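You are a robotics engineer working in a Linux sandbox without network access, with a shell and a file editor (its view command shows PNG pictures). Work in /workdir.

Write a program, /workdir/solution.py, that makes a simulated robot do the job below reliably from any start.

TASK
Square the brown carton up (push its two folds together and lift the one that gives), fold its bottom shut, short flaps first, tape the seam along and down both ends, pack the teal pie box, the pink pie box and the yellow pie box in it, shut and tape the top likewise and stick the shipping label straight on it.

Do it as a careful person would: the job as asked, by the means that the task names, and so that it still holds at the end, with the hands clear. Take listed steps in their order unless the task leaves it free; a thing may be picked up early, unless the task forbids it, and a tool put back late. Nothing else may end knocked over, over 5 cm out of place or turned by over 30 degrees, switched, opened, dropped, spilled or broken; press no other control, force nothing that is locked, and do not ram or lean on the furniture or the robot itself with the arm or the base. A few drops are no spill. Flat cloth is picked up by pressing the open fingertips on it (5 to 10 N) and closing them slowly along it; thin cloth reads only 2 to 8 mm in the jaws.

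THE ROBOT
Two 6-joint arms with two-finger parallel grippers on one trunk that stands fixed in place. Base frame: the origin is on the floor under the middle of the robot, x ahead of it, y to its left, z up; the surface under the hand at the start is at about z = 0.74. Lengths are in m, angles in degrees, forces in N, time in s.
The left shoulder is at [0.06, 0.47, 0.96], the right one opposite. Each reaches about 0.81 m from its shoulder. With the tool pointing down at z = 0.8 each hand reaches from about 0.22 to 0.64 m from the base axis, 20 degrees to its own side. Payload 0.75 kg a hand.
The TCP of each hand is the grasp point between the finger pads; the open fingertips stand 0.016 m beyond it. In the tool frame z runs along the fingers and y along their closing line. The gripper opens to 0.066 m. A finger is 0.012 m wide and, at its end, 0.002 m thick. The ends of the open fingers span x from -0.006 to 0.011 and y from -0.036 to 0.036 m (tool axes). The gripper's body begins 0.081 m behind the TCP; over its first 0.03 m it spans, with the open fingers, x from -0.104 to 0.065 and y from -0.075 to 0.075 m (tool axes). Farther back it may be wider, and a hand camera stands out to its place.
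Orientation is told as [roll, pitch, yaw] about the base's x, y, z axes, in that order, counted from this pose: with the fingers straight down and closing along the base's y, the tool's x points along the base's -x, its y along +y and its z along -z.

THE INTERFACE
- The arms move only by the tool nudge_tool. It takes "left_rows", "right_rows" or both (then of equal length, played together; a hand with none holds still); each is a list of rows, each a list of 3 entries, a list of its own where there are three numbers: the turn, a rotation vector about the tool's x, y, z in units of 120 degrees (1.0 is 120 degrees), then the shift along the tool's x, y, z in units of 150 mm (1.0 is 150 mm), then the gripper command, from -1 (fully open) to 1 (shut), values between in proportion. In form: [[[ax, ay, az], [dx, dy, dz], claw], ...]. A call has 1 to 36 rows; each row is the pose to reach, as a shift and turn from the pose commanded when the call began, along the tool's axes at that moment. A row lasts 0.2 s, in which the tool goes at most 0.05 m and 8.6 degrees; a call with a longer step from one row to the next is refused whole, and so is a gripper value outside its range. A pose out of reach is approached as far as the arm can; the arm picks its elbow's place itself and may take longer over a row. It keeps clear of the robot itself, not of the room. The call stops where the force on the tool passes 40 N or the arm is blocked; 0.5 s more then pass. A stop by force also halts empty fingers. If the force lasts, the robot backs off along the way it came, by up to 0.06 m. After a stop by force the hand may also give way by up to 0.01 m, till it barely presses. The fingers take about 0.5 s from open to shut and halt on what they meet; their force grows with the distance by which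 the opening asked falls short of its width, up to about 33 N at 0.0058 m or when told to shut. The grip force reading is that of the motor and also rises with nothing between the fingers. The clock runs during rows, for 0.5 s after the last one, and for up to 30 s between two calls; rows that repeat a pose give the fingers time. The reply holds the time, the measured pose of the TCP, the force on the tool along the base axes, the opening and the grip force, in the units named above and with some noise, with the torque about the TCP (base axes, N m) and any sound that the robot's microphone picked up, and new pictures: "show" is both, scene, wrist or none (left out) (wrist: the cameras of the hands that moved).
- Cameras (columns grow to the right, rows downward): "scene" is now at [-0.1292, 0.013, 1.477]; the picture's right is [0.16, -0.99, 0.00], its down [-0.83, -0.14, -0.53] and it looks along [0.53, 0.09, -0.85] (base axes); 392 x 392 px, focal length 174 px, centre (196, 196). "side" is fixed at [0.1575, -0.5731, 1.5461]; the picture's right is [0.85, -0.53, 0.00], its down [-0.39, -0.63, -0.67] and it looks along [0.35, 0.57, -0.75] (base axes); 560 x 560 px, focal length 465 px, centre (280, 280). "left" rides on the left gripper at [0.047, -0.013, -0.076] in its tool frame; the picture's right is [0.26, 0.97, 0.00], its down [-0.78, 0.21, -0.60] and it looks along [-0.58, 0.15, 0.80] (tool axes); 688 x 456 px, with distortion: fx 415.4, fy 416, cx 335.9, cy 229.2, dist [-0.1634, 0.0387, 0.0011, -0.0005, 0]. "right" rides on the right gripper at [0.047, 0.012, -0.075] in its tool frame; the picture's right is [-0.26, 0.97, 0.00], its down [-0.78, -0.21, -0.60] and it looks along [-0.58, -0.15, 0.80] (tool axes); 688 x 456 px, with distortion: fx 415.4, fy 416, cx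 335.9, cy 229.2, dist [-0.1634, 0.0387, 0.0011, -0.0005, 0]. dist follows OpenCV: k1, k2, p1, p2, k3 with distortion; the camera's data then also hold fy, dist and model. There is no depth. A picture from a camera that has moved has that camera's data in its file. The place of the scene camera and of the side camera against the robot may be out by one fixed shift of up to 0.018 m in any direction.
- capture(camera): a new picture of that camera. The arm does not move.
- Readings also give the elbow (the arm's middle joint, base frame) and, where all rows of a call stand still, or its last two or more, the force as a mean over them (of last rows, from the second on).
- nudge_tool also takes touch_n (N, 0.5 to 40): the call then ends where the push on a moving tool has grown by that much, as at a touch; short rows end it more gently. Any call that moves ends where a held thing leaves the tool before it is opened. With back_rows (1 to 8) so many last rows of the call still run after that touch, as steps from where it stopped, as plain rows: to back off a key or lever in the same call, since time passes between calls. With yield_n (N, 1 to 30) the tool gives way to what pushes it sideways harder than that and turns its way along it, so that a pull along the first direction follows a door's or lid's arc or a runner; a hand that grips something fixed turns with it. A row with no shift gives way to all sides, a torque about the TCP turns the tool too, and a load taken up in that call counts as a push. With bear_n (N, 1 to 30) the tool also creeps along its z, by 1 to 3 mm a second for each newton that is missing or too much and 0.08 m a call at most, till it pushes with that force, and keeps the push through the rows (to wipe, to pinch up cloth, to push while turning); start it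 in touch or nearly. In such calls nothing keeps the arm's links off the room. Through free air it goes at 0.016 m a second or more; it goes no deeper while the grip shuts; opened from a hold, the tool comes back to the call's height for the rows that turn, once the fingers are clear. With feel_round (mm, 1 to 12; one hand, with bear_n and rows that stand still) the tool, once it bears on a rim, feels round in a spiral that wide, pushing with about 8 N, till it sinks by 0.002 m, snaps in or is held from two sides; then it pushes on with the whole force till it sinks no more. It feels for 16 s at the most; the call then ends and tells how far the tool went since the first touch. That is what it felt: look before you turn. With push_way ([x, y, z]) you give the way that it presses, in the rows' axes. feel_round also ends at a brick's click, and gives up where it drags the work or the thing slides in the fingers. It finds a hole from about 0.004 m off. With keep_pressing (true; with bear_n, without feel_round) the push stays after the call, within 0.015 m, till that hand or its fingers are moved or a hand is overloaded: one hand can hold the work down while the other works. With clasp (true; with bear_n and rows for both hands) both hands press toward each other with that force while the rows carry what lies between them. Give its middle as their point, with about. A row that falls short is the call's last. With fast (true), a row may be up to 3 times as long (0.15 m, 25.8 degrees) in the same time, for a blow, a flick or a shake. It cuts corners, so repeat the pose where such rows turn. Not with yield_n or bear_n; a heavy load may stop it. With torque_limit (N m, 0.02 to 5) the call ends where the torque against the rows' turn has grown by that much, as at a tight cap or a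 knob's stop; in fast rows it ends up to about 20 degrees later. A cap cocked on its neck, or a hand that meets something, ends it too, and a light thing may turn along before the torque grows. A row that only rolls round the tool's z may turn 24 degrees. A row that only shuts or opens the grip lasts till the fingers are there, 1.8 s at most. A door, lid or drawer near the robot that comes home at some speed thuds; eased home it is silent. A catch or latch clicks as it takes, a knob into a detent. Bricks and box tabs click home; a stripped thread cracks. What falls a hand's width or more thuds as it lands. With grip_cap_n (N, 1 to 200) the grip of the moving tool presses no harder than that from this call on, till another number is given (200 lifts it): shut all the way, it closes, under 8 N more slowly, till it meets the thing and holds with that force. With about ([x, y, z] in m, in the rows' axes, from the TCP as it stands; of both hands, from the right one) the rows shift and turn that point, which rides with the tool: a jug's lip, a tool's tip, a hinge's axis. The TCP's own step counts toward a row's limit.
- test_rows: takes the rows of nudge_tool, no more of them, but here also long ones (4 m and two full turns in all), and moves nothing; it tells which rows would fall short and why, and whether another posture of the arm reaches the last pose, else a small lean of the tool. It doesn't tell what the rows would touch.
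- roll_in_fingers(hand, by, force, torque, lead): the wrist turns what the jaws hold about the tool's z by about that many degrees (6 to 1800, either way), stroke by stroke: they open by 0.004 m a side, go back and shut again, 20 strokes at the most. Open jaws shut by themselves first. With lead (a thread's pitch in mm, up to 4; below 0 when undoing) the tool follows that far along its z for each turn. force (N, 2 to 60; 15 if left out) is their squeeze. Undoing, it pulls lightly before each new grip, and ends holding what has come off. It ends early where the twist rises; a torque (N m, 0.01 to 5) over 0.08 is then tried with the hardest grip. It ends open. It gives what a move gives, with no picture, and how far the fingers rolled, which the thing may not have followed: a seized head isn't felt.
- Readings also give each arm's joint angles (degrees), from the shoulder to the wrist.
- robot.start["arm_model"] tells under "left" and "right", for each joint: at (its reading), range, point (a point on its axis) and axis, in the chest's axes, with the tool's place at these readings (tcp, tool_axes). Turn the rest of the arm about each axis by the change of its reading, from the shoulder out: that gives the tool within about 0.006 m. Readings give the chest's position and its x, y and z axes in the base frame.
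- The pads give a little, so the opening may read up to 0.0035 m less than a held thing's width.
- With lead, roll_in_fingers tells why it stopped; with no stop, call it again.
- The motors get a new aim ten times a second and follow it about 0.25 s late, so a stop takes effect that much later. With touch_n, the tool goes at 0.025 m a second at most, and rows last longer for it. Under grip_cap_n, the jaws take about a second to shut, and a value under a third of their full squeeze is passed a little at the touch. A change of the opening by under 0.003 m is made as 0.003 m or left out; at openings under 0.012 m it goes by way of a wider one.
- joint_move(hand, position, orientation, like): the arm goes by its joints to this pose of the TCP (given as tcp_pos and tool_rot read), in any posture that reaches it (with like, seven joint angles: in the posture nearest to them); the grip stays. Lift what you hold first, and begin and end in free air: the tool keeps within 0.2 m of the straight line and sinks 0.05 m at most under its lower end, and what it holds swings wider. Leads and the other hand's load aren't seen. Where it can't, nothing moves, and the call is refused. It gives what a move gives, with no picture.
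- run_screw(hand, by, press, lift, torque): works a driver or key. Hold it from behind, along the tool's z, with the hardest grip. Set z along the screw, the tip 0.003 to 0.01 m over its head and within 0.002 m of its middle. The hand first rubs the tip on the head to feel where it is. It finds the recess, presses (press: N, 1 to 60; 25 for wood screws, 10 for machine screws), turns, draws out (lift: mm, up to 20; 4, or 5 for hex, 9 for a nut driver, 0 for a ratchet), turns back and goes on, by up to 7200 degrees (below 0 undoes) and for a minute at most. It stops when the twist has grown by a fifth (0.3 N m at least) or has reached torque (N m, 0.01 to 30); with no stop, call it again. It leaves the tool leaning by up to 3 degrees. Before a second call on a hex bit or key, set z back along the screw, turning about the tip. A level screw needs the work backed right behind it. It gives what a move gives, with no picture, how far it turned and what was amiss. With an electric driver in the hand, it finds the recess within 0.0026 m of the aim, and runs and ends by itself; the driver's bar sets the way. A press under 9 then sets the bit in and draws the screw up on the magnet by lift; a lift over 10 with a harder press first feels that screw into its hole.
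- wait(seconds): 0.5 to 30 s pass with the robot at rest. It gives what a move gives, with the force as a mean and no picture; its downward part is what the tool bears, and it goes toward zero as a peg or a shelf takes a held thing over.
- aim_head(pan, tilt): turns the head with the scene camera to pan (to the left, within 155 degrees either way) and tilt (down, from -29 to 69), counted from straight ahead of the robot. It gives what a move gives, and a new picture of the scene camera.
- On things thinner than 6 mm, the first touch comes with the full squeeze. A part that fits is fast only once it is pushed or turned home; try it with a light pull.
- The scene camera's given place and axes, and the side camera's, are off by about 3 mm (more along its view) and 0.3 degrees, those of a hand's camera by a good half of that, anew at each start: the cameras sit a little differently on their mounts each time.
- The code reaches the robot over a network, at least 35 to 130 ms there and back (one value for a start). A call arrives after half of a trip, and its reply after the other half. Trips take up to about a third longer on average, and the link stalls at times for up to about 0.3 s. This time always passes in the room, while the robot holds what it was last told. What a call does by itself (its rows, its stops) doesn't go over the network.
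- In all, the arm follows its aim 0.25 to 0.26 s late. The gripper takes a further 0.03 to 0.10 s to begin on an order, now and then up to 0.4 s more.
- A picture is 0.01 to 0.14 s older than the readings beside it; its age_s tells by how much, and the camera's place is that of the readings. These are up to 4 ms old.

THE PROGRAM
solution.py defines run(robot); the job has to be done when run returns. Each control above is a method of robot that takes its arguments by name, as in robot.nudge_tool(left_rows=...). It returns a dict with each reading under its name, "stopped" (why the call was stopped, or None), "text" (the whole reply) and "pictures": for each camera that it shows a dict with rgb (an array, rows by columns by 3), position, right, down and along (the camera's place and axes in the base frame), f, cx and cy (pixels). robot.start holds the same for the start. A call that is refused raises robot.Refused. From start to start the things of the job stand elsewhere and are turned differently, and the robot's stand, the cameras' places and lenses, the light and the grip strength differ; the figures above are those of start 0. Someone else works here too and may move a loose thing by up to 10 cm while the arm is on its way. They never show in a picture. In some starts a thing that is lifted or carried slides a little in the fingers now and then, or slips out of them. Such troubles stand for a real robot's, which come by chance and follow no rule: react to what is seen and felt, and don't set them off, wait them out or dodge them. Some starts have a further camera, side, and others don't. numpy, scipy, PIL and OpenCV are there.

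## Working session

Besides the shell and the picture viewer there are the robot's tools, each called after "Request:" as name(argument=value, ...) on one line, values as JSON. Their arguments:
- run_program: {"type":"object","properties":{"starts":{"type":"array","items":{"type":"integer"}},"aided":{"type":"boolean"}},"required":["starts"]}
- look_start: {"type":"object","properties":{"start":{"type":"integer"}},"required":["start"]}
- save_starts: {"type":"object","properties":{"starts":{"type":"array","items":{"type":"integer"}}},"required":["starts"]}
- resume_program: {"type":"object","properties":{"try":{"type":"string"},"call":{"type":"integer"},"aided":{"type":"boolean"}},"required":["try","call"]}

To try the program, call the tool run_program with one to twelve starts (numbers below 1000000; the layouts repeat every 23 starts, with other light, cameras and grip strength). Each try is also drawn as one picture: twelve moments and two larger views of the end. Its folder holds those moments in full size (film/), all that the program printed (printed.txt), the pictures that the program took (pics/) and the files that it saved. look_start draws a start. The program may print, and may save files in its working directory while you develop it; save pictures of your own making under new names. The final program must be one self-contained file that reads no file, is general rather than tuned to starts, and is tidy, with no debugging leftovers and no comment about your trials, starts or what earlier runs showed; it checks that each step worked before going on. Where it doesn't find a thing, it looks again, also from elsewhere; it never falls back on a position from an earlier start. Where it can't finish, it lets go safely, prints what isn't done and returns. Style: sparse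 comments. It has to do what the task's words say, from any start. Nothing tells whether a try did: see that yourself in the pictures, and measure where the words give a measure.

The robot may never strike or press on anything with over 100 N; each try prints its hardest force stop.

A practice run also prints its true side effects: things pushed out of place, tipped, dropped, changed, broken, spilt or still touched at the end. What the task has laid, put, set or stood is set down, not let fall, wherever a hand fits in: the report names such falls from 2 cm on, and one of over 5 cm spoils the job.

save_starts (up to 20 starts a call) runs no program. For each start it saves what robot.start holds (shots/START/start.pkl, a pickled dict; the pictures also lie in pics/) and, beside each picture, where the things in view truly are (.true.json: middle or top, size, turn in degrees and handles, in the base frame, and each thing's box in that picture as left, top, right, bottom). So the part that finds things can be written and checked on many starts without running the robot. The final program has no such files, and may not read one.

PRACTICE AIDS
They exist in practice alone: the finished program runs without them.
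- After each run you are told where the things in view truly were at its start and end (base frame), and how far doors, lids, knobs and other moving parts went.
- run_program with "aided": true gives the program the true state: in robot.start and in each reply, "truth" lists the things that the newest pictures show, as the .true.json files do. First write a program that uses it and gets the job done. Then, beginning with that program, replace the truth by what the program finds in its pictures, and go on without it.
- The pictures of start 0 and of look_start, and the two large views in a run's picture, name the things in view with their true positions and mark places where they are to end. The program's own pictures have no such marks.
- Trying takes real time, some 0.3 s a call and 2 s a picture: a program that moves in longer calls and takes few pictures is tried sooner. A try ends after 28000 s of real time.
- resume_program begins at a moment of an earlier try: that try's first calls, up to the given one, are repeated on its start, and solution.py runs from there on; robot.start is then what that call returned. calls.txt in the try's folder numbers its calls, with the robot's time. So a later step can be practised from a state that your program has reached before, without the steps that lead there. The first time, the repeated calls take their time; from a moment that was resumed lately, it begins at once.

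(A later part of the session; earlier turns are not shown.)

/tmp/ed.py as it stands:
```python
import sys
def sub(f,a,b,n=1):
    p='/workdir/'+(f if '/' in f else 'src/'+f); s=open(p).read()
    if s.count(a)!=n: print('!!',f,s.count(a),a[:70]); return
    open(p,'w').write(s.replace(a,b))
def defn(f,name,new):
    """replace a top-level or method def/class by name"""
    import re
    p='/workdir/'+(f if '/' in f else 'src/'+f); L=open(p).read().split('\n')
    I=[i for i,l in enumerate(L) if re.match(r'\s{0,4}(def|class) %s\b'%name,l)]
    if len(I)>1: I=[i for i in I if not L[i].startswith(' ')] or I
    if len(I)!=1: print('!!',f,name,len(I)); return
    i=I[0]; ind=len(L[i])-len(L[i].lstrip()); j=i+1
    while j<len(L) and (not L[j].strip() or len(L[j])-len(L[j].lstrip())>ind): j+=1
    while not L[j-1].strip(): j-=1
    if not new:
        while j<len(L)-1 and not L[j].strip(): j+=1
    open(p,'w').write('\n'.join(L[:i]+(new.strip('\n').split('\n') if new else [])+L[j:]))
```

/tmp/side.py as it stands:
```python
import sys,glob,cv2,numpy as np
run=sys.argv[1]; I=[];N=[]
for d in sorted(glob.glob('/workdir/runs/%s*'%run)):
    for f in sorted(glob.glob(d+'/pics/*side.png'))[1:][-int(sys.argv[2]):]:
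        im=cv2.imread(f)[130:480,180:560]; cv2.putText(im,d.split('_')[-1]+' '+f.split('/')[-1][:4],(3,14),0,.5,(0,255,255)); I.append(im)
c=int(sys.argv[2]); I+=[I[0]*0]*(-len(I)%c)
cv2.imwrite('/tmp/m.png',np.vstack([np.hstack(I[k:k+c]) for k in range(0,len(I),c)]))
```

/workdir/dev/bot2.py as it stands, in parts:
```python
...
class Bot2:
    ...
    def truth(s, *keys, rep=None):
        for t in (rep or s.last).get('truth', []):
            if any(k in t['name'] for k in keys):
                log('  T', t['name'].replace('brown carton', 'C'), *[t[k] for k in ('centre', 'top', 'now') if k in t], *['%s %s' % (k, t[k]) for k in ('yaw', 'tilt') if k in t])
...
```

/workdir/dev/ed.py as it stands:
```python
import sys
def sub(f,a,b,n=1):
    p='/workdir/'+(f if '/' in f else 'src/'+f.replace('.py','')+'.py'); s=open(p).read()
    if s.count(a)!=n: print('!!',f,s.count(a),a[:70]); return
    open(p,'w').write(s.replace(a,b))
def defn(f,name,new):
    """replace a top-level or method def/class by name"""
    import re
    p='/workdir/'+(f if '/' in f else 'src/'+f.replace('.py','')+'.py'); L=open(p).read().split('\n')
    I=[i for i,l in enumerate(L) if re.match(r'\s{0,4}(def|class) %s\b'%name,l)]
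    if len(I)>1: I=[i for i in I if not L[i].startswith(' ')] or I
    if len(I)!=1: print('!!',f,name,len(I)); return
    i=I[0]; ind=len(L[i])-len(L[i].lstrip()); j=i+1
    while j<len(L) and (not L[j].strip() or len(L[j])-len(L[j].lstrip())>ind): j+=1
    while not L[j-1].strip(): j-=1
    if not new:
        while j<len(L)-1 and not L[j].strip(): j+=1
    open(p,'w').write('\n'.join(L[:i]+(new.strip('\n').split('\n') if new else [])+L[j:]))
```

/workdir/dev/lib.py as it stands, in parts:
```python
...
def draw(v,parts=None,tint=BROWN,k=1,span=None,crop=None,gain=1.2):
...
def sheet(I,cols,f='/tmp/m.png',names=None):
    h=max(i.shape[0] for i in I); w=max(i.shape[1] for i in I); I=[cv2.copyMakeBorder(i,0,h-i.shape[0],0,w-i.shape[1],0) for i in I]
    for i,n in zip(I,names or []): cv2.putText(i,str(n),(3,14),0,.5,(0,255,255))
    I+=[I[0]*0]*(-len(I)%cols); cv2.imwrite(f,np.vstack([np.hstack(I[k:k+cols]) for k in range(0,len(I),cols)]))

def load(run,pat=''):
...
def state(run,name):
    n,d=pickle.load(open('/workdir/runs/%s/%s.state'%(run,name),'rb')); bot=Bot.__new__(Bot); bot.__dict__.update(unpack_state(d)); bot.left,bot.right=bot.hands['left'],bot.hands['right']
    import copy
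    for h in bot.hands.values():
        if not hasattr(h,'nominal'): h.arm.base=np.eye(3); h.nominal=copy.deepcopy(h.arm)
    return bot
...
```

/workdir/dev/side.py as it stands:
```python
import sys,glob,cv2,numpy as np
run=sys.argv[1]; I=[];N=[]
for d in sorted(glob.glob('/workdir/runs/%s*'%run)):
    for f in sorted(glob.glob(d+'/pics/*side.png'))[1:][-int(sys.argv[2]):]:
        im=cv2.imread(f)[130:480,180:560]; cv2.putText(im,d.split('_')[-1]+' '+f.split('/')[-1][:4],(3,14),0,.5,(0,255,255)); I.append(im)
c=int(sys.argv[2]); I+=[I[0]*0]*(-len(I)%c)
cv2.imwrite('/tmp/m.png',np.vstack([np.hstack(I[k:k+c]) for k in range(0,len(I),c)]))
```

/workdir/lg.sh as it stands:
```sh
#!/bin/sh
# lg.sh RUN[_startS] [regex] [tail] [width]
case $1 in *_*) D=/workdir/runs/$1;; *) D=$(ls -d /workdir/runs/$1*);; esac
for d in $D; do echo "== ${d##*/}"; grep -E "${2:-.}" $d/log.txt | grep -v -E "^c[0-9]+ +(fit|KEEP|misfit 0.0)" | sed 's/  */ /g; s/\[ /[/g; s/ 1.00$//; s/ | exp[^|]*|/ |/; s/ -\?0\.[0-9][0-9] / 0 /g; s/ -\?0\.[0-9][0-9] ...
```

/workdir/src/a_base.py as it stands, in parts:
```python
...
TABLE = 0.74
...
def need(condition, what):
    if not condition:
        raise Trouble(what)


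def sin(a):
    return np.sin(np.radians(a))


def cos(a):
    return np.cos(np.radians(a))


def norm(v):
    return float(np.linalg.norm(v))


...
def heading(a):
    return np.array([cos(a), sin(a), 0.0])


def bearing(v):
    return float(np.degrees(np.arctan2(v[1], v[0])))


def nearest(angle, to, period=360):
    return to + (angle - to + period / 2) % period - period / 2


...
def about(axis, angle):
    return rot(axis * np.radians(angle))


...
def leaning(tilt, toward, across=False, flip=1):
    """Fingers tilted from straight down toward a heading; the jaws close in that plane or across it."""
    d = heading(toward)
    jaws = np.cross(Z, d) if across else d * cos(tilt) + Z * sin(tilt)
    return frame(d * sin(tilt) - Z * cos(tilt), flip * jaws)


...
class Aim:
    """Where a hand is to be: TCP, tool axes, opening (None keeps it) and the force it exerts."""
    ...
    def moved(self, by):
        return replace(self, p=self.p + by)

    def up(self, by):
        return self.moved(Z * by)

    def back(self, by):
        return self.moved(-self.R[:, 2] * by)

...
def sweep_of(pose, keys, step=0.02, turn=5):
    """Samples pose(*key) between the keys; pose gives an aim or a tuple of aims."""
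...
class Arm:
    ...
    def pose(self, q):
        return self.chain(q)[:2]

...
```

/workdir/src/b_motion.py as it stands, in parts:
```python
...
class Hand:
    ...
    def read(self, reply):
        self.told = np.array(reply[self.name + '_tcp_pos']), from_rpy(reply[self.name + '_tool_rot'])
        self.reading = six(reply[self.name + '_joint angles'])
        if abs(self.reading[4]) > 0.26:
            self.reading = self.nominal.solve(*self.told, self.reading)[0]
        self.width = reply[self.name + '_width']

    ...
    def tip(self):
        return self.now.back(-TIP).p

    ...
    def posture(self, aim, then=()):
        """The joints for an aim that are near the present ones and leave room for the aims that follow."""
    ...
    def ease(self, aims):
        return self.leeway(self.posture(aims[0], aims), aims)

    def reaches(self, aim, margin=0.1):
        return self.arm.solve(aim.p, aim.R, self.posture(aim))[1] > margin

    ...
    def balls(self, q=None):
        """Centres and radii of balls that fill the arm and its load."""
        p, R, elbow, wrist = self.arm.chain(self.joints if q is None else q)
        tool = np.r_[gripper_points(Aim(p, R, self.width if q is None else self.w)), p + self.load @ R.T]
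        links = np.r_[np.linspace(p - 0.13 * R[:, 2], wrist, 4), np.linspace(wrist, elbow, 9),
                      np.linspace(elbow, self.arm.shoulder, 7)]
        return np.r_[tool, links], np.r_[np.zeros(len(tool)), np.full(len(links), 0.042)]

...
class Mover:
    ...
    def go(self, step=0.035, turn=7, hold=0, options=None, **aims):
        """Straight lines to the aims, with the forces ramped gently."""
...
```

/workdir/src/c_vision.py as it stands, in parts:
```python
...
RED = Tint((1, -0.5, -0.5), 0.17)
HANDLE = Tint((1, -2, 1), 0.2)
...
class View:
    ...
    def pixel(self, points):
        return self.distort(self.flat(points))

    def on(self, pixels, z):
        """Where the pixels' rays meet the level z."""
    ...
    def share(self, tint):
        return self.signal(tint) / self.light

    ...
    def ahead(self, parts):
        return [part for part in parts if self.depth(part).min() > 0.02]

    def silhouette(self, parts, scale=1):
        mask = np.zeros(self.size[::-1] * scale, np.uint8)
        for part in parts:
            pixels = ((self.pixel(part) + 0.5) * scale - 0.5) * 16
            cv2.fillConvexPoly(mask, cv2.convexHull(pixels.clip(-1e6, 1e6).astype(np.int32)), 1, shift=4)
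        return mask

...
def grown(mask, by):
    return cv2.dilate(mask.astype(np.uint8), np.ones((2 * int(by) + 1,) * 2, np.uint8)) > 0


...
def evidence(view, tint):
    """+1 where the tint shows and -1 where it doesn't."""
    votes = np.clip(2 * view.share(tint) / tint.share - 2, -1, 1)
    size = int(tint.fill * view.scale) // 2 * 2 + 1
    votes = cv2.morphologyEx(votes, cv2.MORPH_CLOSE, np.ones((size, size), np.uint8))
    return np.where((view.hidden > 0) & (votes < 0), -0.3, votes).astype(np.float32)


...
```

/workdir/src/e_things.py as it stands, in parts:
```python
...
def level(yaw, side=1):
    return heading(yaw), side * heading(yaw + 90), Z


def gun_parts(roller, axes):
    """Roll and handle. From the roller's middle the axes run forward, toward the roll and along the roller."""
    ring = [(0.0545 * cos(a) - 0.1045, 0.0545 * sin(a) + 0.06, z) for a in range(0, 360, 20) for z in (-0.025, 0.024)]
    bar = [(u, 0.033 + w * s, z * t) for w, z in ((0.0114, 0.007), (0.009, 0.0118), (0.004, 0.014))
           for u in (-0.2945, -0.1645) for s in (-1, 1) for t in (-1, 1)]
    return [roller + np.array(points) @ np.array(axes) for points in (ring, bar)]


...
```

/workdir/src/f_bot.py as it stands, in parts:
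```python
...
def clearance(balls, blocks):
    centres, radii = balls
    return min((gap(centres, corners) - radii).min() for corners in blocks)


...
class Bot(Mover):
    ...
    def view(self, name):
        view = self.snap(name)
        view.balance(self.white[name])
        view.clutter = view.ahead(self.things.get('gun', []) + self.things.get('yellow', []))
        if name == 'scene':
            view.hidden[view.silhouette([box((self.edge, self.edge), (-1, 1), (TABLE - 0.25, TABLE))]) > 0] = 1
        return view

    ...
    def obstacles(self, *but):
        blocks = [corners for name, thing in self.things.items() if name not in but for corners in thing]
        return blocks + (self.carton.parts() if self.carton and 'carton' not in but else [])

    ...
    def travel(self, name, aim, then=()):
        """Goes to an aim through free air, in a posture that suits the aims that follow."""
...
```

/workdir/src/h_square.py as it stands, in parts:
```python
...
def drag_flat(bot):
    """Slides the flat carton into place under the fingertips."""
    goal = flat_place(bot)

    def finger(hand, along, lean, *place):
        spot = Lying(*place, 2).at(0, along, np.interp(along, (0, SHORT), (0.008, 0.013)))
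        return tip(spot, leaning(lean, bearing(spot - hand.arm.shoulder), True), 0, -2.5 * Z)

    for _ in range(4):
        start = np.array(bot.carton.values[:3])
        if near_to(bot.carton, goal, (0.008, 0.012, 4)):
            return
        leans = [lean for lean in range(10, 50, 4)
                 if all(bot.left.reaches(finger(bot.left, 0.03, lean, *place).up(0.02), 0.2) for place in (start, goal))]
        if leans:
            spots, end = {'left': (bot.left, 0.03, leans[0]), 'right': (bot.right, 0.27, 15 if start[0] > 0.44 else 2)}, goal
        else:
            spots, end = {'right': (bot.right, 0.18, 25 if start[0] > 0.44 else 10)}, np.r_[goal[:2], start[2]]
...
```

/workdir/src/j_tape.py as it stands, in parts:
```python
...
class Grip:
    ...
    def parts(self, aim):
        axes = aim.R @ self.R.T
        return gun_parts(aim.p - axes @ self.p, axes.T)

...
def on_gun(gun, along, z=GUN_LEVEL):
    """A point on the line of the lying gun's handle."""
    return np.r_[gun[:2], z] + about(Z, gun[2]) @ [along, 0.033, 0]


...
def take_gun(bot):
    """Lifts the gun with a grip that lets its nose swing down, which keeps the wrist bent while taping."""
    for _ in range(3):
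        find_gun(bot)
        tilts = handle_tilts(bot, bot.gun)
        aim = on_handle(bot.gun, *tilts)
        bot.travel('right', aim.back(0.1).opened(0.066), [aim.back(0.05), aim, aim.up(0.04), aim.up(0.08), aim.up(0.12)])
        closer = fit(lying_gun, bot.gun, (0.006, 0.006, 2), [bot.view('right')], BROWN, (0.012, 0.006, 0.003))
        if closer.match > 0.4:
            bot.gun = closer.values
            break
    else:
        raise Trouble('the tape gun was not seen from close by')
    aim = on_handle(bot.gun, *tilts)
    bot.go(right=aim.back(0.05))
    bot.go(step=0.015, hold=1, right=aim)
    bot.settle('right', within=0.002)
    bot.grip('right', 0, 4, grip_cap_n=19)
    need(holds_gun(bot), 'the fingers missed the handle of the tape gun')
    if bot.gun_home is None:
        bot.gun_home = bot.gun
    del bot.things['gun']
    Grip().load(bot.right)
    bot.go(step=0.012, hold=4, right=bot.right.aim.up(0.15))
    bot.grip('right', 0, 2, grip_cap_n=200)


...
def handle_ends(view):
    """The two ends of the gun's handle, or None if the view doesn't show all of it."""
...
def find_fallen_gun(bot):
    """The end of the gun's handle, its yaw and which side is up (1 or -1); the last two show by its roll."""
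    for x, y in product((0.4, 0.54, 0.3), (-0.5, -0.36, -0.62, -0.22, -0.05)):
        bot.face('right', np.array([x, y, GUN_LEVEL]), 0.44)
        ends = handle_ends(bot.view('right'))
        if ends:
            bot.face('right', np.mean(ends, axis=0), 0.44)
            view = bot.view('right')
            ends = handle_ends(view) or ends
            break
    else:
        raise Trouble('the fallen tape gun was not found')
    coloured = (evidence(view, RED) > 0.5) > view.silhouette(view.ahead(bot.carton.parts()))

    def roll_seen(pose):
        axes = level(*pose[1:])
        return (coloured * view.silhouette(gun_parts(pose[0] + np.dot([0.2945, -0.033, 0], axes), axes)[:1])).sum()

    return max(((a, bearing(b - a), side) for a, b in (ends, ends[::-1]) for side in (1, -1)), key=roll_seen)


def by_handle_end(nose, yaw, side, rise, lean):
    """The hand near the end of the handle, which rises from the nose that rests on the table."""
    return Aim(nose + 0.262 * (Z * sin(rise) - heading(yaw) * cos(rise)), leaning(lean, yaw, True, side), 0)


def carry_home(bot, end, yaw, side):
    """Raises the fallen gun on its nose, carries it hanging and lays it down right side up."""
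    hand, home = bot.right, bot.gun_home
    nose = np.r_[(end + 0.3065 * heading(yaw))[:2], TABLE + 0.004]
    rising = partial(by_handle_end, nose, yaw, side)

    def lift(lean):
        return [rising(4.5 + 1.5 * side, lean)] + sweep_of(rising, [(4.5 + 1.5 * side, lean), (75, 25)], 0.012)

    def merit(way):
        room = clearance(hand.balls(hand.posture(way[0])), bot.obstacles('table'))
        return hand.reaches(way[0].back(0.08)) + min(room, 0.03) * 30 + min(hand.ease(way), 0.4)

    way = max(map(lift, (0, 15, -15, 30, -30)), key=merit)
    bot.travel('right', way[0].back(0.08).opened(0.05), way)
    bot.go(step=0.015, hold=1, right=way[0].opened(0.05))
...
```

Request:
run_program(starts=[22,4,10,16], aided=true)

```text
start 22: the program ran to its end; ended at 598 s after 401 calls; force stops 3, the hardest at 40 N; side effects: order gun is still touched; picture: runs/087_start22/film.png
truly, at the start (base frame, m): brown carton middle [0.465, -0.065, 0.742], turned -90.0 degrees; pie box middle [0.43, 0.125, 0.762], turned 0.0 degrees; brown carton inside top [0.42, -0.065, 0.818], turned -90.0 degrees; pie box middle [0.43, 0.205, 0.762], turned 0.0 degrees; pie box middle [0.43, 0.285, 0.762], turned 0.0 degrees; shipping label middle [0.62, 0.16, 0.815], turned -90.0 degrees; order tray middle [0.43, 0.205, 0.745], turned -90.0 degrees; brown carton left bottom flap middle [0.38, -0.035, 0.748], turned to 0.0 degrees (shut 90.0, open 0.0); brown carton front bottom flap middle [0.376, -0.065, 0.742], turned to 0.0 degrees (shut 90.0, open 0.0); brown carton back bottom flap middle [0.376, -0.215, 0.751], turned to 0.0 degrees (shut 90.0, open 0.0); brown carton left wall middle [0.465, -0.035, 0.748], turned to 2.0 degrees (shut 90.0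, open 0.0); brown carton right bottom flap middle [0.38, -0.245, 0.744], turned to -0.0 degrees (shut 90.0, open 0.0); brown carton back wall middle [0.465, -0.215, 0.751], turned to 178.0 degrees (shut 90.0, open 0.0); brown carton right wall middle [0.465, -0.245, 0.744], turned to 2.0 degrees (shut 90.0, open 0.0); label feeder middle [0.646, 0.16, 0.777], turned -90.0 degrees; brown carton left top flap middle [0.55, -0.035, 0.748], turned to 0.0 degrees (shut 90.0, open 0.0)
truly, at the end (base frame, m): brown carton middle [0.356, -0.184, 0.866], turned -31.0 degrees; pie box middle [0.43, 0.125, 0.762], turned 0.0 degrees; brown carton inside top [0.395, -0.119, 0.911], turned -31.0 degrees; pie box middle [0.43, 0.205, 0.762], turned 0.0 degrees; pie box middle [0.43, 0.285, 0.762], turned 0.0 degrees; shipping label middle [0.62, 0.16, 0.815], turned -90.0 degrees; red tape gun middle [0.562, -0.541, 0.797], turned 78.0 degrees; tool tray middle [0.5, -0.47, 0.745], turned -90.0 degrees; brown carton back bottom flap middle [0.425, -0.082, 0.94], turned to 52.9 degrees (shut 90.0, open 0.0); brown carton left bottom flap middle [0.339, -0.086, 0.914], turned to 88.8 degrees (shut 90.0, open 0.0); brown carton front bottom flap middle [0.371, -0.158, 0.94], turned to 53.0 degrees (shut 90.0, open 0.0); brown carton left wall middle [0.307, -0.065, 0.866], turned to 87.5 degrees (shut 90.0, open 0.0); brown carton back wall middle [0.441, -0.056, 0.866], turned to 92.5 degrees (shut 90.0, open 0.0); brown carton right bottom flap middle [0.458, -0.155, 0.914], turned to 88.8 degrees (shut 90.0, open 0.0); brown carton right wall middle [0.49, -0.176, 0.866], turned to 87.5 degrees (shut 90.0, open 0.0); brown carton right top flap middle [0.489, -0.176, 0.782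], turned to -0.0 degrees (shut 90.0, open 0.0)
truly, parts that move: brown carton left bottom flap turns from 90 (shut) to 0 (open) degrees: 0 at the start, 0 to 124.7 on the way, 88.8 at the end; brown carton front bottom flap turns from 90 (shut) to 0 (open) degrees: 0 at the start, -1 to 90.3 on the way, 53 at the end; brown carton back bottom flap turns from 90 (shut) to 0 (open) degrees: 0 at the start, -1.7 to 90.3 on the way, 52.9 at the end; brown carton left wall turns from 90 (shut) to 0 (open) degrees: 2 at the start, 2 to 124.7 on the way, 87.5 at the end; brown carton right bottom flap turns from 90 (shut) to 0 (open) degrees: -0 at the start, -0 to 110.6 on the way, 88.8 at the end; brown carton back wall turns from 90 (shut) to 0 (open) degrees: 178 at the start, 55.3 to 178 on the way, 92.5 at the end; brown carton right wall turns from 90 (shut) to 0 (open) degrees: 2 at the start, 2 to 124.7 on the way, 87.5 at the end; brown carton left top flap turns from 90 (shut) to 0 (open) degrees: 0 at the start, 0 to 0 on the way, 0 at the end
Trouble: a short flap did not stay folded.
Trouble: dropped.
Trouble: a move was stopped: stopped in row 5 (right hand): the force on the tool passed its limit at 40 N (the readings are from after the stop); the commanded pose is now the measured one.
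Trouble: a move was stopped: stopped in row 5 (right hand): the force on the tool passed its limit at 40 N (the readings are from after the stop); the commanded pose is now the measured one.
Trouble: a move was stopped: stopped in row 5 (right hand): the force on the tool passed its limit at 40 N (the readings are from after the stop); the commanded pose is now the measured one.

start 4: the program ran to its end; ended at 460 s after 289 calls; force stops 0; side effects: none; picture: runs/087_start4/film.png
truly, at the start (base frame, m): brown carton middle [0.461, -0.075, 0.742], turned -87.0 degrees; pie box middle [0.454, 0.265, 0.762], turned 175.0 degrees; brown carton inside top [0.417, -0.078, 0.818], turned -87.0 degrees; pie box middle [0.447, 0.185, 0.762], turned 175.0 degrees; pie box middle [0.441, 0.106, 0.762], turned 175.0 degrees; shipping label middle [0.625, 0.059, 0.815], turned -72.0 degrees; brown carton left bottom flap middle [0.375, -0.05, 0.748], turned to 0.0 degrees (shut 90.0, open 0.0); order tray middle [0.447, 0.185, 0.745], turned 85.0 degrees; brown carton front bottom flap middle [0.373, -0.081, 0.742], turned to 0.0 degrees (shut 90.0, open 0.0); brown carton back bottom flap middle [0.381, -0.23, 0.751], turned to 0.0 degrees (shut 90.0, open 0.0); brown carton left wall middle [0.459, -0.045, 0.748], turned to 2.0 degrees (shut 90.0, open 0.0); brown carton right bottom flap middle [0.387, -0.26, 0.744], turned to -0.0 degrees (shut 90.0, open 0.0); brown carton back wall middle [0.47, -0.225, 0.751], turned to 178.0 degrees (shut 90.0, open 0.0); brown carton left top flap middle [0.544, -0.04, 0.748], turned to 0.0 degrees (shut 90.0, open 0.0); brown carton right wall middle [0.472, -0.255, 0.744], turned to 2.0 degrees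 (shut 90.0, open 0.0); brown carton front top flap middle [0.55, -0.07, 0.742], turned to 0.0 degrees (shut 90.0, open 0.0)
truly, at the end (base frame, m): brown carton middle [0.351, -0.185, 0.866], turned -30.0 degrees; pie box middle [0.454, 0.265, 0.762], turned 175.0 degrees; brown carton inside top [0.39, -0.118, 0.911], turned -30.0 degrees; pie box middle [0.447, 0.185, 0.762], turned 175.0 degrees; pie box middle [0.441, 0.106, 0.762], turned 175.0 degrees; shipping label middle [0.625, 0.059, 0.815], turned -72.0 degrees; brown carton right bottom flap middle [0.453, -0.153, 0.914], turned to 88.8 degrees (shut 90.0, open 0.0); brown carton front bottom flap middle [0.366, -0.158, 0.94], turned to 53.0 degrees (shut 90.0, open 0.0); brown carton right wall middle [0.485, -0.173, 0.866], turned to 87.4 degrees (shut 90.0, open 0.0); brown carton back bottom flap middle [0.419, -0.081, 0.94], turned to 52.9 degrees (shut 90.0, open 0.0); brown carton left bottom flap middle [0.332, -0.087, 0.914], turned to 88.8 degrees (shut 90.0, open 0.0); brown carton left wall middle [0.3, -0.066, 0.866], turned to 87.4 degrees (shut 90.0, open 0.0); brown carton back wall middle [0.434, -0.055, 0.866], turned to 92.6 degrees (shut 90.0, open 0.0); brown carton right top flap middle [0.485, -0.174, 0.782], turned to 0.0 degrees (shut 90.0, open 0.0); red tape gun middle [0.611, -0.335, 0.767], turned -115.0 degrees; brown carton front top flap middle [0.352, -0.184, 0.778], turned to 1.2 degrees (shut 90.0, open 0.0)
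truly, parts that move: brown carton left bottom flap turns from 90 (shut) to 0 (open) degrees: 0 at the start, 0 to 121.2 on the way, 88.8 at the end; brown carton front bottom flap turns from 90 (shut) to 0 (open) degrees: 0 at the start, -2.4 to 90.3 on the way, 53 at the end; brown carton back bottom flap turns from 90 (shut) to 0 (open) degrees: 0 at the start, -1.6 to 90.3 on the way, 52.9 at the end; brown carton left wall turns from 90 (shut) to 0 (open) degrees: 2 at the start, 2 to 123.6 on the way, 87.4 at the end; brown carton right bottom flap turns from 90 (shut) to 0 (open) degrees: -0 at the start, -0 to 109.4 on the way, 88.8 at the end; brown carton back wall turns from 90 (shut) to 0 (open) degrees: 178 at the start, 56.4 to 178 on the way, 92.6 at the end; brown carton left top flap turns from 90 (shut) to 0 (open) degrees: 0 at the start, 0 to 11.2 on the way, 11 at the end; brown carton right wall turns from 90 (shut) to 0 (open) degrees: 2 at the start, 2 to 123.6 on the way, 87.4 at the end
Trouble: dropped.
Trouble: the right hand cannot reach its place.
Trouble: the right hand cannot reach its place.
Trouble: the right hand cannot reach its place.
Trouble: the right hand cannot reach its place.

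start 10: the program ran to its end; ended at 938 s after 504 calls; force stops 0; side effects: order carton back bottom is still touched; order carton front bottom is still touched; order gun is still touched; picture: runs/087_start10/film.png
truly, at the start (base frame, m): brown carton middle [0.374, -0.115, 0.742], turned -76.0 degrees; pie box middle [0.364, 0.15, 0.762], turned -26.0 degrees; brown carton inside top [0.331, -0.126, 0.818], turned -76.0 degrees; pie box middle [0.4, 0.222, 0.762], turned -26.0 degrees; pie box middle [0.435, 0.294, 0.762], turned -26.0 degrees; shipping label middle [0.609, 0.12, 0.815], turned -102.0 degrees; brown carton left bottom flap middle [0.285, -0.106, 0.748], turned to 0.0 degrees (shut 90.0, open 0.0); brown carton front bottom flap middle [0.288, -0.137, 0.742], turned to 0.0 degrees (shut 90.0, open 0.0); brown carton left wall middle [0.367, -0.086, 0.748], turned to 2.0 degrees (shut 90.0, open 0.0); brown carton left top flap middle [0.449, -0.065, 0.748], turned to 0.0 degrees (shut 90.0, open 0.0); order tray middle [0.4, 0.222, 0.745], turned -116.0 degrees; brown carton front top flap middle [0.46, -0.093, 0.742], turned to 0.0 degrees (shut 90.0, open 0.0); brown carton back bottom flap middle [0.325, -0.282, 0.751], turned to 0.0 degrees (shut 90.0, open 0.0); brown carton back wall middle [0.411, -0.26, 0.751], turned to 178.0 degrees (shut 90.0, open 0.0); brown carton right bottom flap middle [0.336, -0.31, 0.744], turned to -0.0 degrees (shut 90.0, open 0.0); brown carton right wall middle [0.419, -0.289, 0.744], turned to 2.0 degrees (shut 90.0, open 0.0)
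truly, at the end (base frame, m): brown carton middle [0.358, -0.185, 0.866], turned -29.0 degrees; pie box middle [0.364, 0.15, 0.762], turned -26.0 degrees; brown carton inside top [0.395, -0.118, 0.911], turned -29.0 degrees; pie box middle [0.4, 0.222, 0.762], turned -26.0 degrees; pie box middle [0.435, 0.294, 0.762], turned -26.0 degrees; shipping label middle [0.609, 0.12, 0.815], turned -102.0 degrees; brown carton left bottom flap middle [0.338, -0.087, 0.913], turned to 90.0 degrees (shut 90.0, open 0.0); brown carton back bottom flap middle [0.42, -0.087, 0.917], turned to 90.3 degrees (shut 90.0, open 0.0); brown carton front bottom flap middle [0.376, -0.151, 0.917], turned to 90.3 degrees (shut 90.0, open 0.0); red tape gun middle [0.5, -0.548, 0.91], turned 4.0 degrees; brown carton left wall middle [0.305, -0.067, 0.866], turned to 87.4 degrees (shut 90.0, open 0.0); brown carton back wall middle [0.439, -0.054, 0.866], turned to 92.6 degrees (shut 90.0, open 0.0); brown carton right bottom flap middle [0.459, -0.152, 0.913], turned to 90.0 degrees (shut 90.0, open 0.0); brown carton left top flap middle [0.305, -0.067, 0.781], turned to 0.1 degrees (shut 90.0, open 0.0); brown carton back top flap middle [0.44, -0.052, 0.778], turned to -2.6 degrees (shut 90.0, open 0.0); brown carton front top flap middle [0.36, -0.182, 0.778], turned to 5.1 degrees (shut 90.0, open 0.0)
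truly, parts that move: brown carton left bottom flap turns from 90 (shut) to 0 (open) degrees: 0 at the start, 0 to 122.7 on the way, 90 at the end; brown carton front bottom flap turns from 90 (shut) to 0 (open) degrees: 0 at the start, -2.3 to 90.3 on the way, 90.3 at the end; brown carton left wall turns from 90 (shut) to 0 (open) degrees: 2 at the start, 2 to 123.5 on the way, 87.4 at the end; brown carton left top flap turns from 90 (shut) to 0 (open) degrees: 0 at the start, 0 to 0.1 on the way, 0.1 at the end; brown carton front top flap turns from 90 (shut) to 0 (open) degrees: 0 at the start, -5.1 to 5.5 on the way, 5.1 at the end; brown carton back bottom flap turns from 90 (shut) to 0 (open) degrees: 0 at the start, -1.6 to 90.3 on the way, 90.3 at the end; brown carton back wall turns from 90 (shut) to 0 (open) degrees: 178 at the start, 56.5 to 178 on the way, 92.6 at the end; brown carton right bottom flap turns from 90 (shut) to 0 (open) degrees: -0 at the start, -0 to 107.5 on the way, 90 at the end
Trouble: dropped.
Trouble: a move was stopped: stopped in row 11 (right hand): the held thing left the tool; the commanded pose is now the measured one.
Trouble: dropped.
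Trouble: dropped.

start 16: the program ran to its end; ended at 825 s after 456 calls; force stops 0; side effects: order carton back bottom is still touched; order carton front bottom is still touched; order gun is still touched; picture: runs/087_start16/film.png
truly, at the start (base frame, m): brown carton middle [0.477, -0.13, 0.742], turned -89.0 degrees; pie box middle [0.314, 0.187, 0.762], turned -101.0 degrees; brown carton inside top [0.433, -0.13, 0.818], turned -89.0 degrees; pie box middle [0.392, 0.172, 0.762], turned -101.0 degrees; pie box middle [0.471, 0.158, 0.762], turned -101.0 degrees; shipping label middle [0.607, 0.113, 0.815], turned -108.0 degrees; order tray middle [0.392, 0.172, 0.745], turned 169.0 degrees; brown carton left bottom flap middle [0.392, -0.101, 0.748], turned to 0.0 degrees (shut 90.0, open 0.0); brown carton front bottom flap middle [0.389, -0.131, 0.742], turned to 0.0 degrees (shut 90.0, open 0.0); label feeder middle [0.632, 0.105, 0.777], turned -108.0 degrees; brown carton back bottom flap middle [0.39, -0.281, 0.751], turned to 0.0 degrees (shut 90.0, open 0.0); brown carton left wall middle [0.477, -0.1, 0.748], turned to 2.0 degrees (shut 90.0, open 0.0); brown carton back wall middle [0.479, -0.28, 0.751], turned to 178.0 degrees (shut 90.0, open 0.0); brown carton left top flap middle [0.562, -0.099, 0.748], turned to 0.0 degrees (shut 90.0, open 0.0); brown carton front top flap middle [0.566, -0.129, 0.742], turned to 0.0 degrees (shut 90.0, open 0.0)
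truly, at the end (base frame, m): brown carton middle [0.361, -0.19, 0.866], turned -31.0 degrees; pie box middle [0.314, 0.187, 0.762], turned -101.0 degrees; brown carton inside top [0.4, -0.124, 0.911], turned -31.0 degrees; pie box middle [0.392, 0.172, 0.762], turned -101.0 degrees; pie box middle [0.471, 0.158, 0.762], turned -101.0 degrees; shipping label middle [0.607, 0.114, 0.815], turned -109.0 degrees; brown carton left bottom flap middle [0.344, -0.092, 0.913], turned to 90.0 degrees (shut 90.0, open 0.0); brown carton back bottom flap middle [0.426, -0.094, 0.917], turned to 90.3 degrees (shut 90.0, open 0.0); brown carton front bottom flap middle [0.381, -0.157, 0.917], turned to 90.3 degrees (shut 90.0, open 0.0); red tape gun middle [0.446, -0.543, 0.906], turned -27.0 degrees; brown carton left wall middle [0.312, -0.07, 0.866], turned to 87.4 degrees (shut 90.0, open 0.0); brown carton back wall middle [0.446, -0.061, 0.866], turned to 92.6 degrees (shut 90.0, open 0.0); brown carton right bottom flap middle [0.463, -0.16, 0.913], turned to 90.0 degrees (shut 90.0, open 0.0); brown carton left top flap middle [0.313, -0.071, 0.781], turned to 1.2 degrees (shut 90.0, open 0.0); brown carton back top flap middle [0.447, -0.06, 0.778], turned to -2.6 degrees (shut 90.0, open 0.0); brown carton front top flap middle [0.363, -0.186, 0.778], turned to 5.8 degrees (shut 90.0, open 0.0)
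truly, parts that move: brown carton left bottom flap turns from 90 (shut) to 0 (open) degrees: 0 at the start, -0.1 to 129.1 on the way, 90 at the end; brown carton front bottom flap turns from 90 (shut) to 0 (open) degrees: 0 at the start, -2.2 to 90.3 on the way, 90.3 at the end; brown carton back bottom flap turns from 90 (shut) to 0 (open) degrees: 0 at the start, -1.6 to 90.3 on the way, 90.3 at the end; brown carton left wall turns from 90 (shut) to 0 (open) degrees: 2 at the start, 2 to 126.8 on the way, 87.4 at the end; brown carton back wall turns from 90 (shut) to 0 (open) degrees: 178 at the start, 53.2 to 178 on the way, 92.6 at the end; brown carton left top flap turns from 90 (shut) to 0 (open) degrees: 0 at the start, 0 to 10 on the way, 1.2 at the end; brown carton front top flap turns from 90 (shut) to 0 (open) degrees: 0 at the start, -1.1 to 5.9 on the way, 5.8 at the end; brown carton back top flap turns from 90 (shut) to 0 (open) degrees: 0 at the start, -4.3 to 2.6 on the way, -2.6 at the end
Trouble: dropped.
Trouble: dropped.
Trouble: dropped.
```

```bash
cd /workdir && ./lg.sh 087 'FALLEN|RECOV|^c[0-9]+ TROUBLE|REFUS' 14 200 | sed 's/np.float64//; s/array//; s/a move was stopped//' | grep -v dropped; ./lg.sh 087_start22 'look (turn|bottom)' 8 200 | sed 's/ s[0-9.,-]* / /'; cat /tmp/b3.txt | tail -12; python3 dev/side.py 087_start22 4
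```

```text
== 087_start10
c290 FALLEN (([0.4554, -0.6204, 0.773 ]), 98.51866436004642, -1) | true [0.4476 -0.4591 0.776 ] 97.73624258647338 {'tilt': 176}
c299 TROUBLE recover : row 11 (right hand): the held thing left the tool[2610, 1951, 1934]
c312 FALLEN (([0.3083, -0.5551, 0.773 ]), 0.8619352579116729, 1) | true [0.4603 -0.5322 0.773 ] 0.7362425864733808 {'tilt': 0}
c326 FALLEN (([0.3496, -0.5677, 0.773 ]), 1.5792536735534282, 1) | true [0.5012 -0.5434 0.773 ] 1.7362425864733808 {'tilt': 0}
c326 RECOVERED
c381 FALLEN (([0.3641, -0.5824, 0.773 ]), 27.04851150512694, 1) | true [0.4914 -0.4943 0.777 ] 27.73624258647338 {'tilt': 5}
c396 FALLEN (([0.3513, -0.5691, 0.773 ]), 0.8727284669876054, 1) | true [0.5042 -0.5464 0.773 ] 0.7362425864733808 {'tilt': 0}
c396 RECOVERED
c450 FALLEN (([0.5117, -0.5801, 0.773 ]), 115.16789627075195, -1) | true [0.4617 -0.4302 0.769 ] 114.73624258647338 {'tilt': 180}
c465 FALLEN (([0.3457, -0.572 , 0.773 ]), 0.7624459862708971, 1) | true [0.4982 -0.5504 0.773 ] 0.7362425864733808 {'tilt': 0}
c465 RECOVERED
== 087_start16
c279 FALLEN (([0.4265, -0.271 , 0.773 ]), -48.8642349243164, 1) | true [0.4443 -0.5319 0.773 ] -17.235769959050018 {'tilt': 0}
c293 FALLEN (([0.2975, -0.5082, 0.773 ]), -17.197685241699205, 1) | true [0.4463 -0.5339 0.773 ] -17.235769959050018 {'tilt': 0}
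c293 RECOVERED
c347 FALLEN (([0.2889, -0.4975, 0.773 ]), -21.01483917236329, 1) | true [0.4363 -0.5339 0.773 ] -21.235769959050018 {'tilt': 0}
c347 RECOVERED
c403 FALLEN (([0.4316, -0.2719, 0.773 ]), -60.0287857055664, 1) | true [0.5228 -0.3942 0.773 ] -62.23576995905002 {'tilt': 5}
c417 FALLEN (([0.2935, -0.501 , 0.773 ]), -20.868782043457053, 1) | true [0.4403 -0.5379 0.773 ] -22.235769959050018 {'tilt': 0}
c417 RECOVERED
== 087_start22
c184 TROUBLE bottom_shorts a short flap did not stay folded [1628]
c334 FALLEN (([0.536 , -0.4693, 0.773 ]), -80.93788814544675, -1) | true [0.5518 -0.5361 0.792 ] 84.35640883202247 {'tilt': 90}
c336 TROUBLE recover : row 5 (right hand): the force on the tool passed its limit at 40 N (the reading [2610, 1951, 1921]
c365 FALLEN (([0.5326, -0.4694, 0.773 ]), -81.03632545471189, -1) | true [0.5478 -0.5362 0.792 ] 85.35640883202247 {'tilt': 90}
c368 TROUBLE recover : row 5 (right hand): the force on the tool passed its limit at 40 N (the reading [2610, 1951, 1921]
c397 FALLEN (([0.5285, -0.4707, 0.773 ]), -80.588695526123, -1) | true [0.5458 -0.5362 0.792 ] 85.35640883202247 {'tilt': 90}
c399 TROUBLE recover : row 5 (right hand): the force on the tool passed its limit at 40 N (the reading [2610, 1951, 1921]
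== 087_start4
c248 FALLEN (([0.6887, -0.1948, 0.773 ]), -112.65063476562499, -1) | true [0.6171 -0.3269 0.767 ] -114.08866142840846 {'tilt': 176}
c248 TROUBLE recover the right hand cannot reach its place [2610, 1951, 1920, 2604, 1070]
c261 FALLEN (([0.688 , -0.1947, 0.773 ]), -112.69533538818357, -1) | true [0.6171 -0.3269 0.767 ] -114.08866142840846 {'tilt': 176}
c261 TROUBLE recover the right hand cannot reach its place [2610, 1951, 1920, 2604, 1070]
c274 FALLEN (([0.6879, -0.195 , 0.773 ]), -112.71273803710943, -1) | true [0.6171 -0.3269 0.767 ] -114.08866142840846 {'tilt': 176}
c274 TROUBLE recover the right hand cannot reach its place [2610, 1951, 1920, 2604, 1070]
c287 FALLEN (([0.6875, -0.1951, 0.773 ]), -112.66328430175783, -1) | true [0.6171 -0.3269 0.767 ] -114.08866142840846 {'tilt': 176}
c287 TROUBLE recover the right hand cannot reach its place [2610, 1951, 1920, 2604, 1070]
== 087_start22
c155 look turn_over | got 409 -127 90 75 0 2 0 2 | true 410 -128 90 76 0 0 0 1.00
c184 look bottom_shorts | got 408 -147 90 88 0 2 20 2 | true 408 -147 90 87 0 0 22 1.00
c191 look bottom_shorts | got 408 -147 90 88 0 2 20 2 | true 408 -147 90 87 0 0 22 1.00
c220 look bottom_shorts | got 406 -145 90 87 0 2 64 2 | true 407 -145 90 87 0 0 64 1.00
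c241 look bottom_shorts | got 406 -142 91 90 0 2 64 46 | true 408 -143 91 90 0 1 64 50
86_4 290 recover 0.57 3 -2 0 -1 -55 -53 -87 -87
86_4 308 recover 0.58 3 -2 0 -1 -53 -53 -89 -87
86_4 325 recover 0.57 3 -2 0 -1 -53 -53 -89 -87
78_5 327 shut_tape 0.88 4 0 0 0 0 0 -1 -1
84_9 413 shut_tape 0.81 0 1 0 0 -48 0 -1 -1
85_13 638 stick_lab 0.88 0 0 0 -1 -20 0 -1 -1
85_14 670 stick_lab 0.88 -2 1 0 -1 -20 0 -1 -1
77_15 685 stick_lab 0.74 1 -1 0 -1 -4 -8 -1 -1
77_17 114 square_up 0.71 -9 -1 0 3 0 0 0 0
77_17 687 stick_lab 0.88 0 1 0 0 -20 0 -1 -1
77_17 714 stick_lab 0.57 1 0 0 0 -19 0 -1 -1
rms [1.4  1.54 0.92 0.54 4.99 3.91 6.35 6.23 0.86] 617
```

View /tmp/m.png

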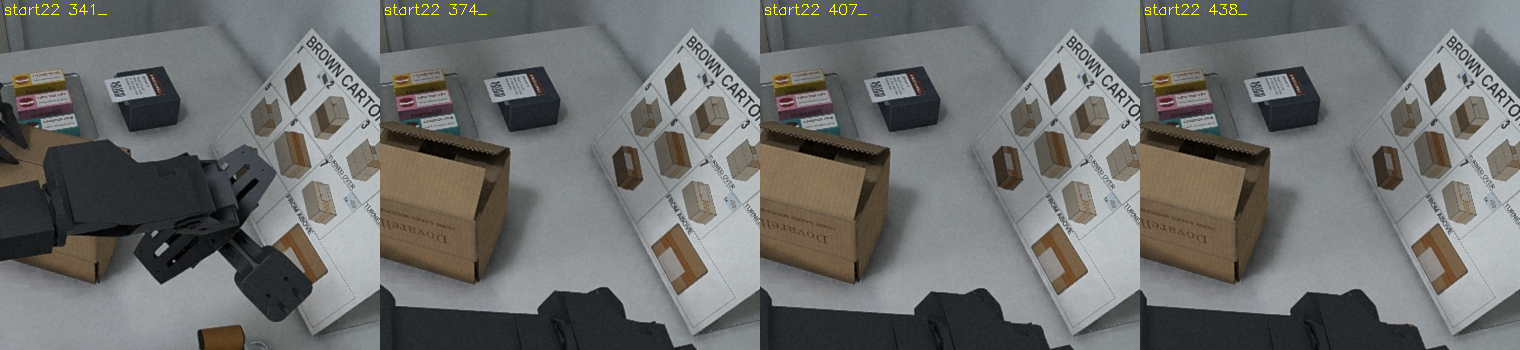

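```bash
cd /workdir && cat > /tmp/e.py <<'EOF'
exec(open('/workdir/dev/ed.py').read())
sub('j_tape','''    coloured = (evidence(view, RED) > 0.5) > view.silhouette(view.ahead(bot.carton.parts()))

    def roll_seen(pose):
        axes = level(*pose[1:])
        return (coloured * view.silhouette(gun_parts(pose[0] + np.dot([0.2945, -0.033, 0], axes), axes)[:1])).sum()

    return max(((a, bearing(b - a), side) for a, b in (ends, ends[::-1]) for side in (1, -1)), key=roll_seen)
''','''    coloured = (view.share(RED) > RED.share) > grown(view.silhouette(view.ahead(bot.carton.parts())), 5)
    spots = view.on(np.argwhere(coloured)[:, ::-1], TABLE + 0.055)

    def roll(end, other):
        along, across = np.inner(level(bearing(other - end))[:2], spots - end)
        return across[(abs(along - 0.2) < 0.05) & (abs(across) < 0.1)]

    end, other = max((ends, ends[::-1]), key=lambda pair: len(roll(*pair)))
    need(len(roll(end, other)) > 200, 'the roll of the fallen tape gun was not seen')
    right, left = np.percentile(roll(end, other), (2, 98))
    return end, bearing(other - end), int(np.sign(left + right)) * (max(left, -right) > 0.06)
''')
sub('j_tape',"its yaw and which side is up (1 or -1); the last two show by its roll.","its yaw and the side that its roll lies on: 1 as it should, -1, or 0 if on edge.")
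defn('j_tape','by_handle_end','''
def by_handle_end(nose, yaw, side, rise, lean, roll=0):
    """The hand near the end of the handle, which rises from the nose that rests on the table."""
    R = about(heading(yaw), roll) @ leaning(lean, yaw, True, side)
    return Aim(nose + 0.262 * (Z * sin(rise) - heading(yaw) * cos(rise)), R, 0)


def topple_gun(bot, end, yaw):
    roll = end + 0.18 * heading(yaw) + 0.047 * Z
    way = heading(nearest(yaw + 90, bearing(on_gun(bot.gun_home, -0.1) - roll), 180))
    aim = tip(roll, leaning(20, bearing(roll - bot.right.arm.shoulder), True), 0)
    bot.travel('right', aim.moved(0.08 * (Z - way)))
    bot.go(step=0.015, right=aim.moved(-0.08 * way))
    bot.go(step=0.008, right=aim.moved(0.03 * way))
    bot.go(right=bot.right.aim.up(0.1))
''')
sub('j_tape','''    def lift(lean):
        return [rising(4.5 + 1.5 * side, lean)] + sweep_of(rising, [(4.5 + 1.5 * side, lean), (75, 25)], 0.012)

    def merit(way):
        room = clearance(hand.balls(hand.posture(way[0])), bot.obstacles('table'))
        return hand.reaches(way[0].back(0.08)) + min(room, 0.03) * 30 + min(hand.ease(way), 0.4)

    way = max(map(lift, (0, 15, -15, 30, -30)), key=merit)
''','''    def lift(roll, lean):
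        first = 4.5 + 1.5 * side, lean, roll
        return [rising(*first)] + sweep_of(rising, [first, (75, 20, roll)], 0.012)

    def merit(way):
        room = clearance(hand.balls(hand.posture(way[0])), bot.obstacles('table'))
        return sum(map(hand.reaches, way[::4])) + min(room, 0.03) * 30 + min(hand.ease(way), 0.4)

    way = max((lift(*tilts) for tilts in product((0, 12, -12, 24, -24), (0, 15, -15, 30, -30))), key=merit)
''')
sub('j_tape','''        carry_home(bot, end, yaw, side)
''','''        if side:
            carry_home(bot, end, yaw, side)
        else:
            topple_gun(bot, end, yaw)
''')
sub('j_tape','''    for _ in range(3):
        end, yaw, side''','''    for _ in range(4):
        end, yaw, side''')
EOF
python3 /tmp/e.py; cat > /tmp/g6.py <<'EOF'
exec(open('/workdir/dev/lib.py').read())
_p=np.percentile; L=[0]
def pc(a,b,**k): L[0]=_p(a,b,**k); return L[0]
np.percentile=pc
for run in ['%s_start%d'%(r,s) for r in ('086','087') for s in (10,16,22,4)]:
    b=state(run,'bring_to_work'); o=[]; last=None
    for v in load(run,'recover_right'):
        t=v.truth.get('red tape gun'); 
        if v.R[2,2]>-0.9: continue
        b.face=lambda *a:0; b.view=lambda n:v
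        if not handle_ends(v) or norm(v.pixel(np.mean(handle_ends(v),0))-[336,152])>40: continue
        try: e,y,sd=find_fallen_gun(b)
        except Trouble: o.append(v.file[1:4]+' T'); continue
        o.append('%s %.0f %d %s /%s'%(v.file[1:4],y,sd,(L[0]*1e3).astype(int),t and (round(t[0]['yaw']),t[0].get('tilt',0))))
    print(run,' | '.join(o))
EOF
python3 /tmp/g6.py; grep -E "^(16[0-9]|17[0-2]) " runs/087_start22/moves.txt | cut -c1-190; echo;  grep -E "^(20[0-8]) " runs/087_start22/moves.txt | cut -c1-190
```

```text
086_start10 295 101 -1 [-77 -31] /(102, 177) | 296 101 -1 [-77 -31] /(102, 177) | 311 -1 1 [-19  74] /(0, 1) | 312 -1 1 [-19  74] /(0, 1)
086_start16 306 -50 1 [-19  75] /(-50, 11) | 307 -50 1 [-19  74] /(-50, 11)
086_start22 272 61 -1 [-73  25] /(61, 180) | 273 61 -1 [-73  25] /(61, 180) | 355 -14 1 [-21  73] /(-15, 1) | 356 -14 1 [-19  73] /(-15, 1)
086_start4 
087_start10 312 1 1 [-19  75] /(1, 0) | 326 2 1 [-19  74] /(2, 0) | 381 27 1 [-20  74] /(28, 5) | 396 1 1 [-19  74] /(1, 0) | 465 1 1 [-19  74] /(1, 0)
087_start16 293 -17 1 [-19  74] /(-17, 0) | 347 -21 1 [-20  73] /(-21, 0) | 417 -21 1 [-21  73] /(-22, 0)
087_start22 
087_start4 
160 [1574, 1338, 475] r [0.4819, -0.2001, 0.9703] F[-6.4, -4.6, -0.2] w0.0403 q27,24,75,16,74,-63
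161 [1574, 1338, 475] r [0.4841, -0.1984, 0.9716] F[-9.7, -5.5, -1.8] w0.0403 q27,25,74,16,75,-63
162 [1574, 1338, 475] r [0.4839, -0.1986, 0.9714] F[11.1, 5.9, 1.2] w0.0403 q27,25,74,16,75,-63
163 [478] r [0.4839, -0.1987, 0.9714] F[8.1, 4.1, 0.0] w0.0023 q27,25,74,16,75,-63
164 [2604, 1089, 447] l [0.3479, 0.0278, 1.038] F[5.5, -8.3, 1.2] w0.0000 q56,8,95,5,35,43
165 [1582] l [0.3468, 0.0276, 0.9384] F[0.3, -1.5, 3.6] w0.0000 q56,14,106,11,16,37
166 [1583] l [0.3442, -0.0327, 0.9386] F[-5.3, 8.7, -0.6] w0.0000 q61,23,93,-1,21,51
167 [1584] l [0.3468, -0.0043, 0.9383] F[4.0, -8.4, -1.1] w0.0000 q58,19,99,3,19,47
168 [1585] l [0.4589, -0.004, 0.9934] F[-8.1, 7.0, -1.1] w0.0000 q47,28,74,14,37,30
169 [1627, 1586, 475] l [0.461, -0.0076, 0.9944] F[-6.9, 7.3, -1.4] w0.0000 q47,28,72,14,38,29
170 [1627, 1586, 475] l [0.4614, -0.0071, 0.9944] F[4.7, -6.1, -1.4] w0.0000 q47,28,72,14,38,30
171 [1627, 1586, 475] l [0.4616, -0.0052, 0.9929] F[9.3, -11.3, 0.8] w0.0000 q47,28,73,14,38,29
172 [1587] l [0.4599, -0.0302, 0.9934] F[-7.7, 9.5, -1.9] w0.0000 q49,32,67,11,40,34

200 [2604, 1089, 447] l [0.345, -0.0094, 1.0379] F[6.7, -9.8, 2.1] w0.0000 q59,13,87,2,37,48
201 [1582] l [0.3439, -0.0087, 0.9385] F[0.4, -1.0, 2.8] w0.0000 q59,19,99,4,19,46
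202 [1583] l [0.3448, -0.037, 0.9389] F[-5.3, 9.0, -0.4] w0.0000 q61,23,92,-1,22,52
203 [1584] l [0.3496, -0.009, 0.938] F[5.4, -8.9, -1.2] w0.0000 q58,20,98,3,19,47
204 [1585] l [0.4599, -0.0069, 0.9917] F[-7.7, 8.0, -1.3] w0.0000 q47,28,73,14,37,30
205 [1627, 1586, 475] l [0.4597, -0.0107, 0.9951] F[-7.1, 8.2, -0.8] w0.0000 q48,29,72,13,38,31
206 [1627, 1586, 475] l [0.4606, -0.0103, 0.9953] F[9.2, -10.4, 0.4] w0.0000 q48,29,72,14,38,31
207 [1627, 1586, 475] l [0.4596, -0.0087, 0.9925] F[9.8, -10.7, 1.7] w0.0000 q48,28,73,14,37,31
208 [1587] l [0.4577, -0.0351, 0.9945] F[-8.9, 9.2, -2.4] w0.0000 q50,32,66,11,40,34
```

```bash
cd /workdir && grep -E "^(17[3-4]|209|210) " runs/087_start22/moves.txt | cut -c1-190; cat > /tmp/q.py <<'EOF'
exec(open('/workdir/dev/lib.py').read())
I=[];N=[]
for run,cs in (('087_start22',(331,332,333,334)),('086_start10',(332,334)),('086_start16',(327,329)),('087_start4',(246,248))):
    for c in cs:
        for v in load(run,'%04d_'%c):
            im=draw(v); m=v.share(HANDLE)>HANDLE.share; im[m^~grown(~m,1)]=(0,255,0); I.append(cv2.resize(im,None,fx=.5,fy=.5)); N.append('%s %d %s'%(run,c,bool(handle_ends(v))))
sheet(I,4,names=N)
EOF
python3 /tmp/q.py
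```

```text
173 [1627, 1589] l [0.4731, -0.0653, 0.9462] F[-0.1, 1.5, 15.7] w0.0000 q55,51,36,-12,61,54 r [0.4923, -0.2121, 0.9714] F[8.5, -0.3, 1.7] w0.0026 q25,25,74,15,75,-63
174 [1627, 1591] l [0.4682, -0.0759, 0.9747] F[12.7, -15.0, 2.6] w0.0000 q53,46,43,-0,52,46 r [0.4907, -0.2103, 0.9714] F[4.8, -1.4, 0.1] w0.0023 q25,25,74,15,75,-63
209 [1627, 1589] l [0.4524, -0.0787, 0.908] F[9.8, -19.2, 1.9] w0.0000 q57,55,35,-11,62,54 r [0.4811, -0.1938, 0.9736] F[6.0, 5.9, 0.3] w0.0023 q27,24,74,16,74,-64
210 [1627, 1591] l [0.4582, -0.0886, 0.9745] F[11.5, -18.5, 2.1] w0.0000 q55,48,40,-0,54,46 r [0.4847, -0.2, 0.9734] F[7.2, 3.8, 1.0] w0.0023 q26,24,74,16,74,-64
```

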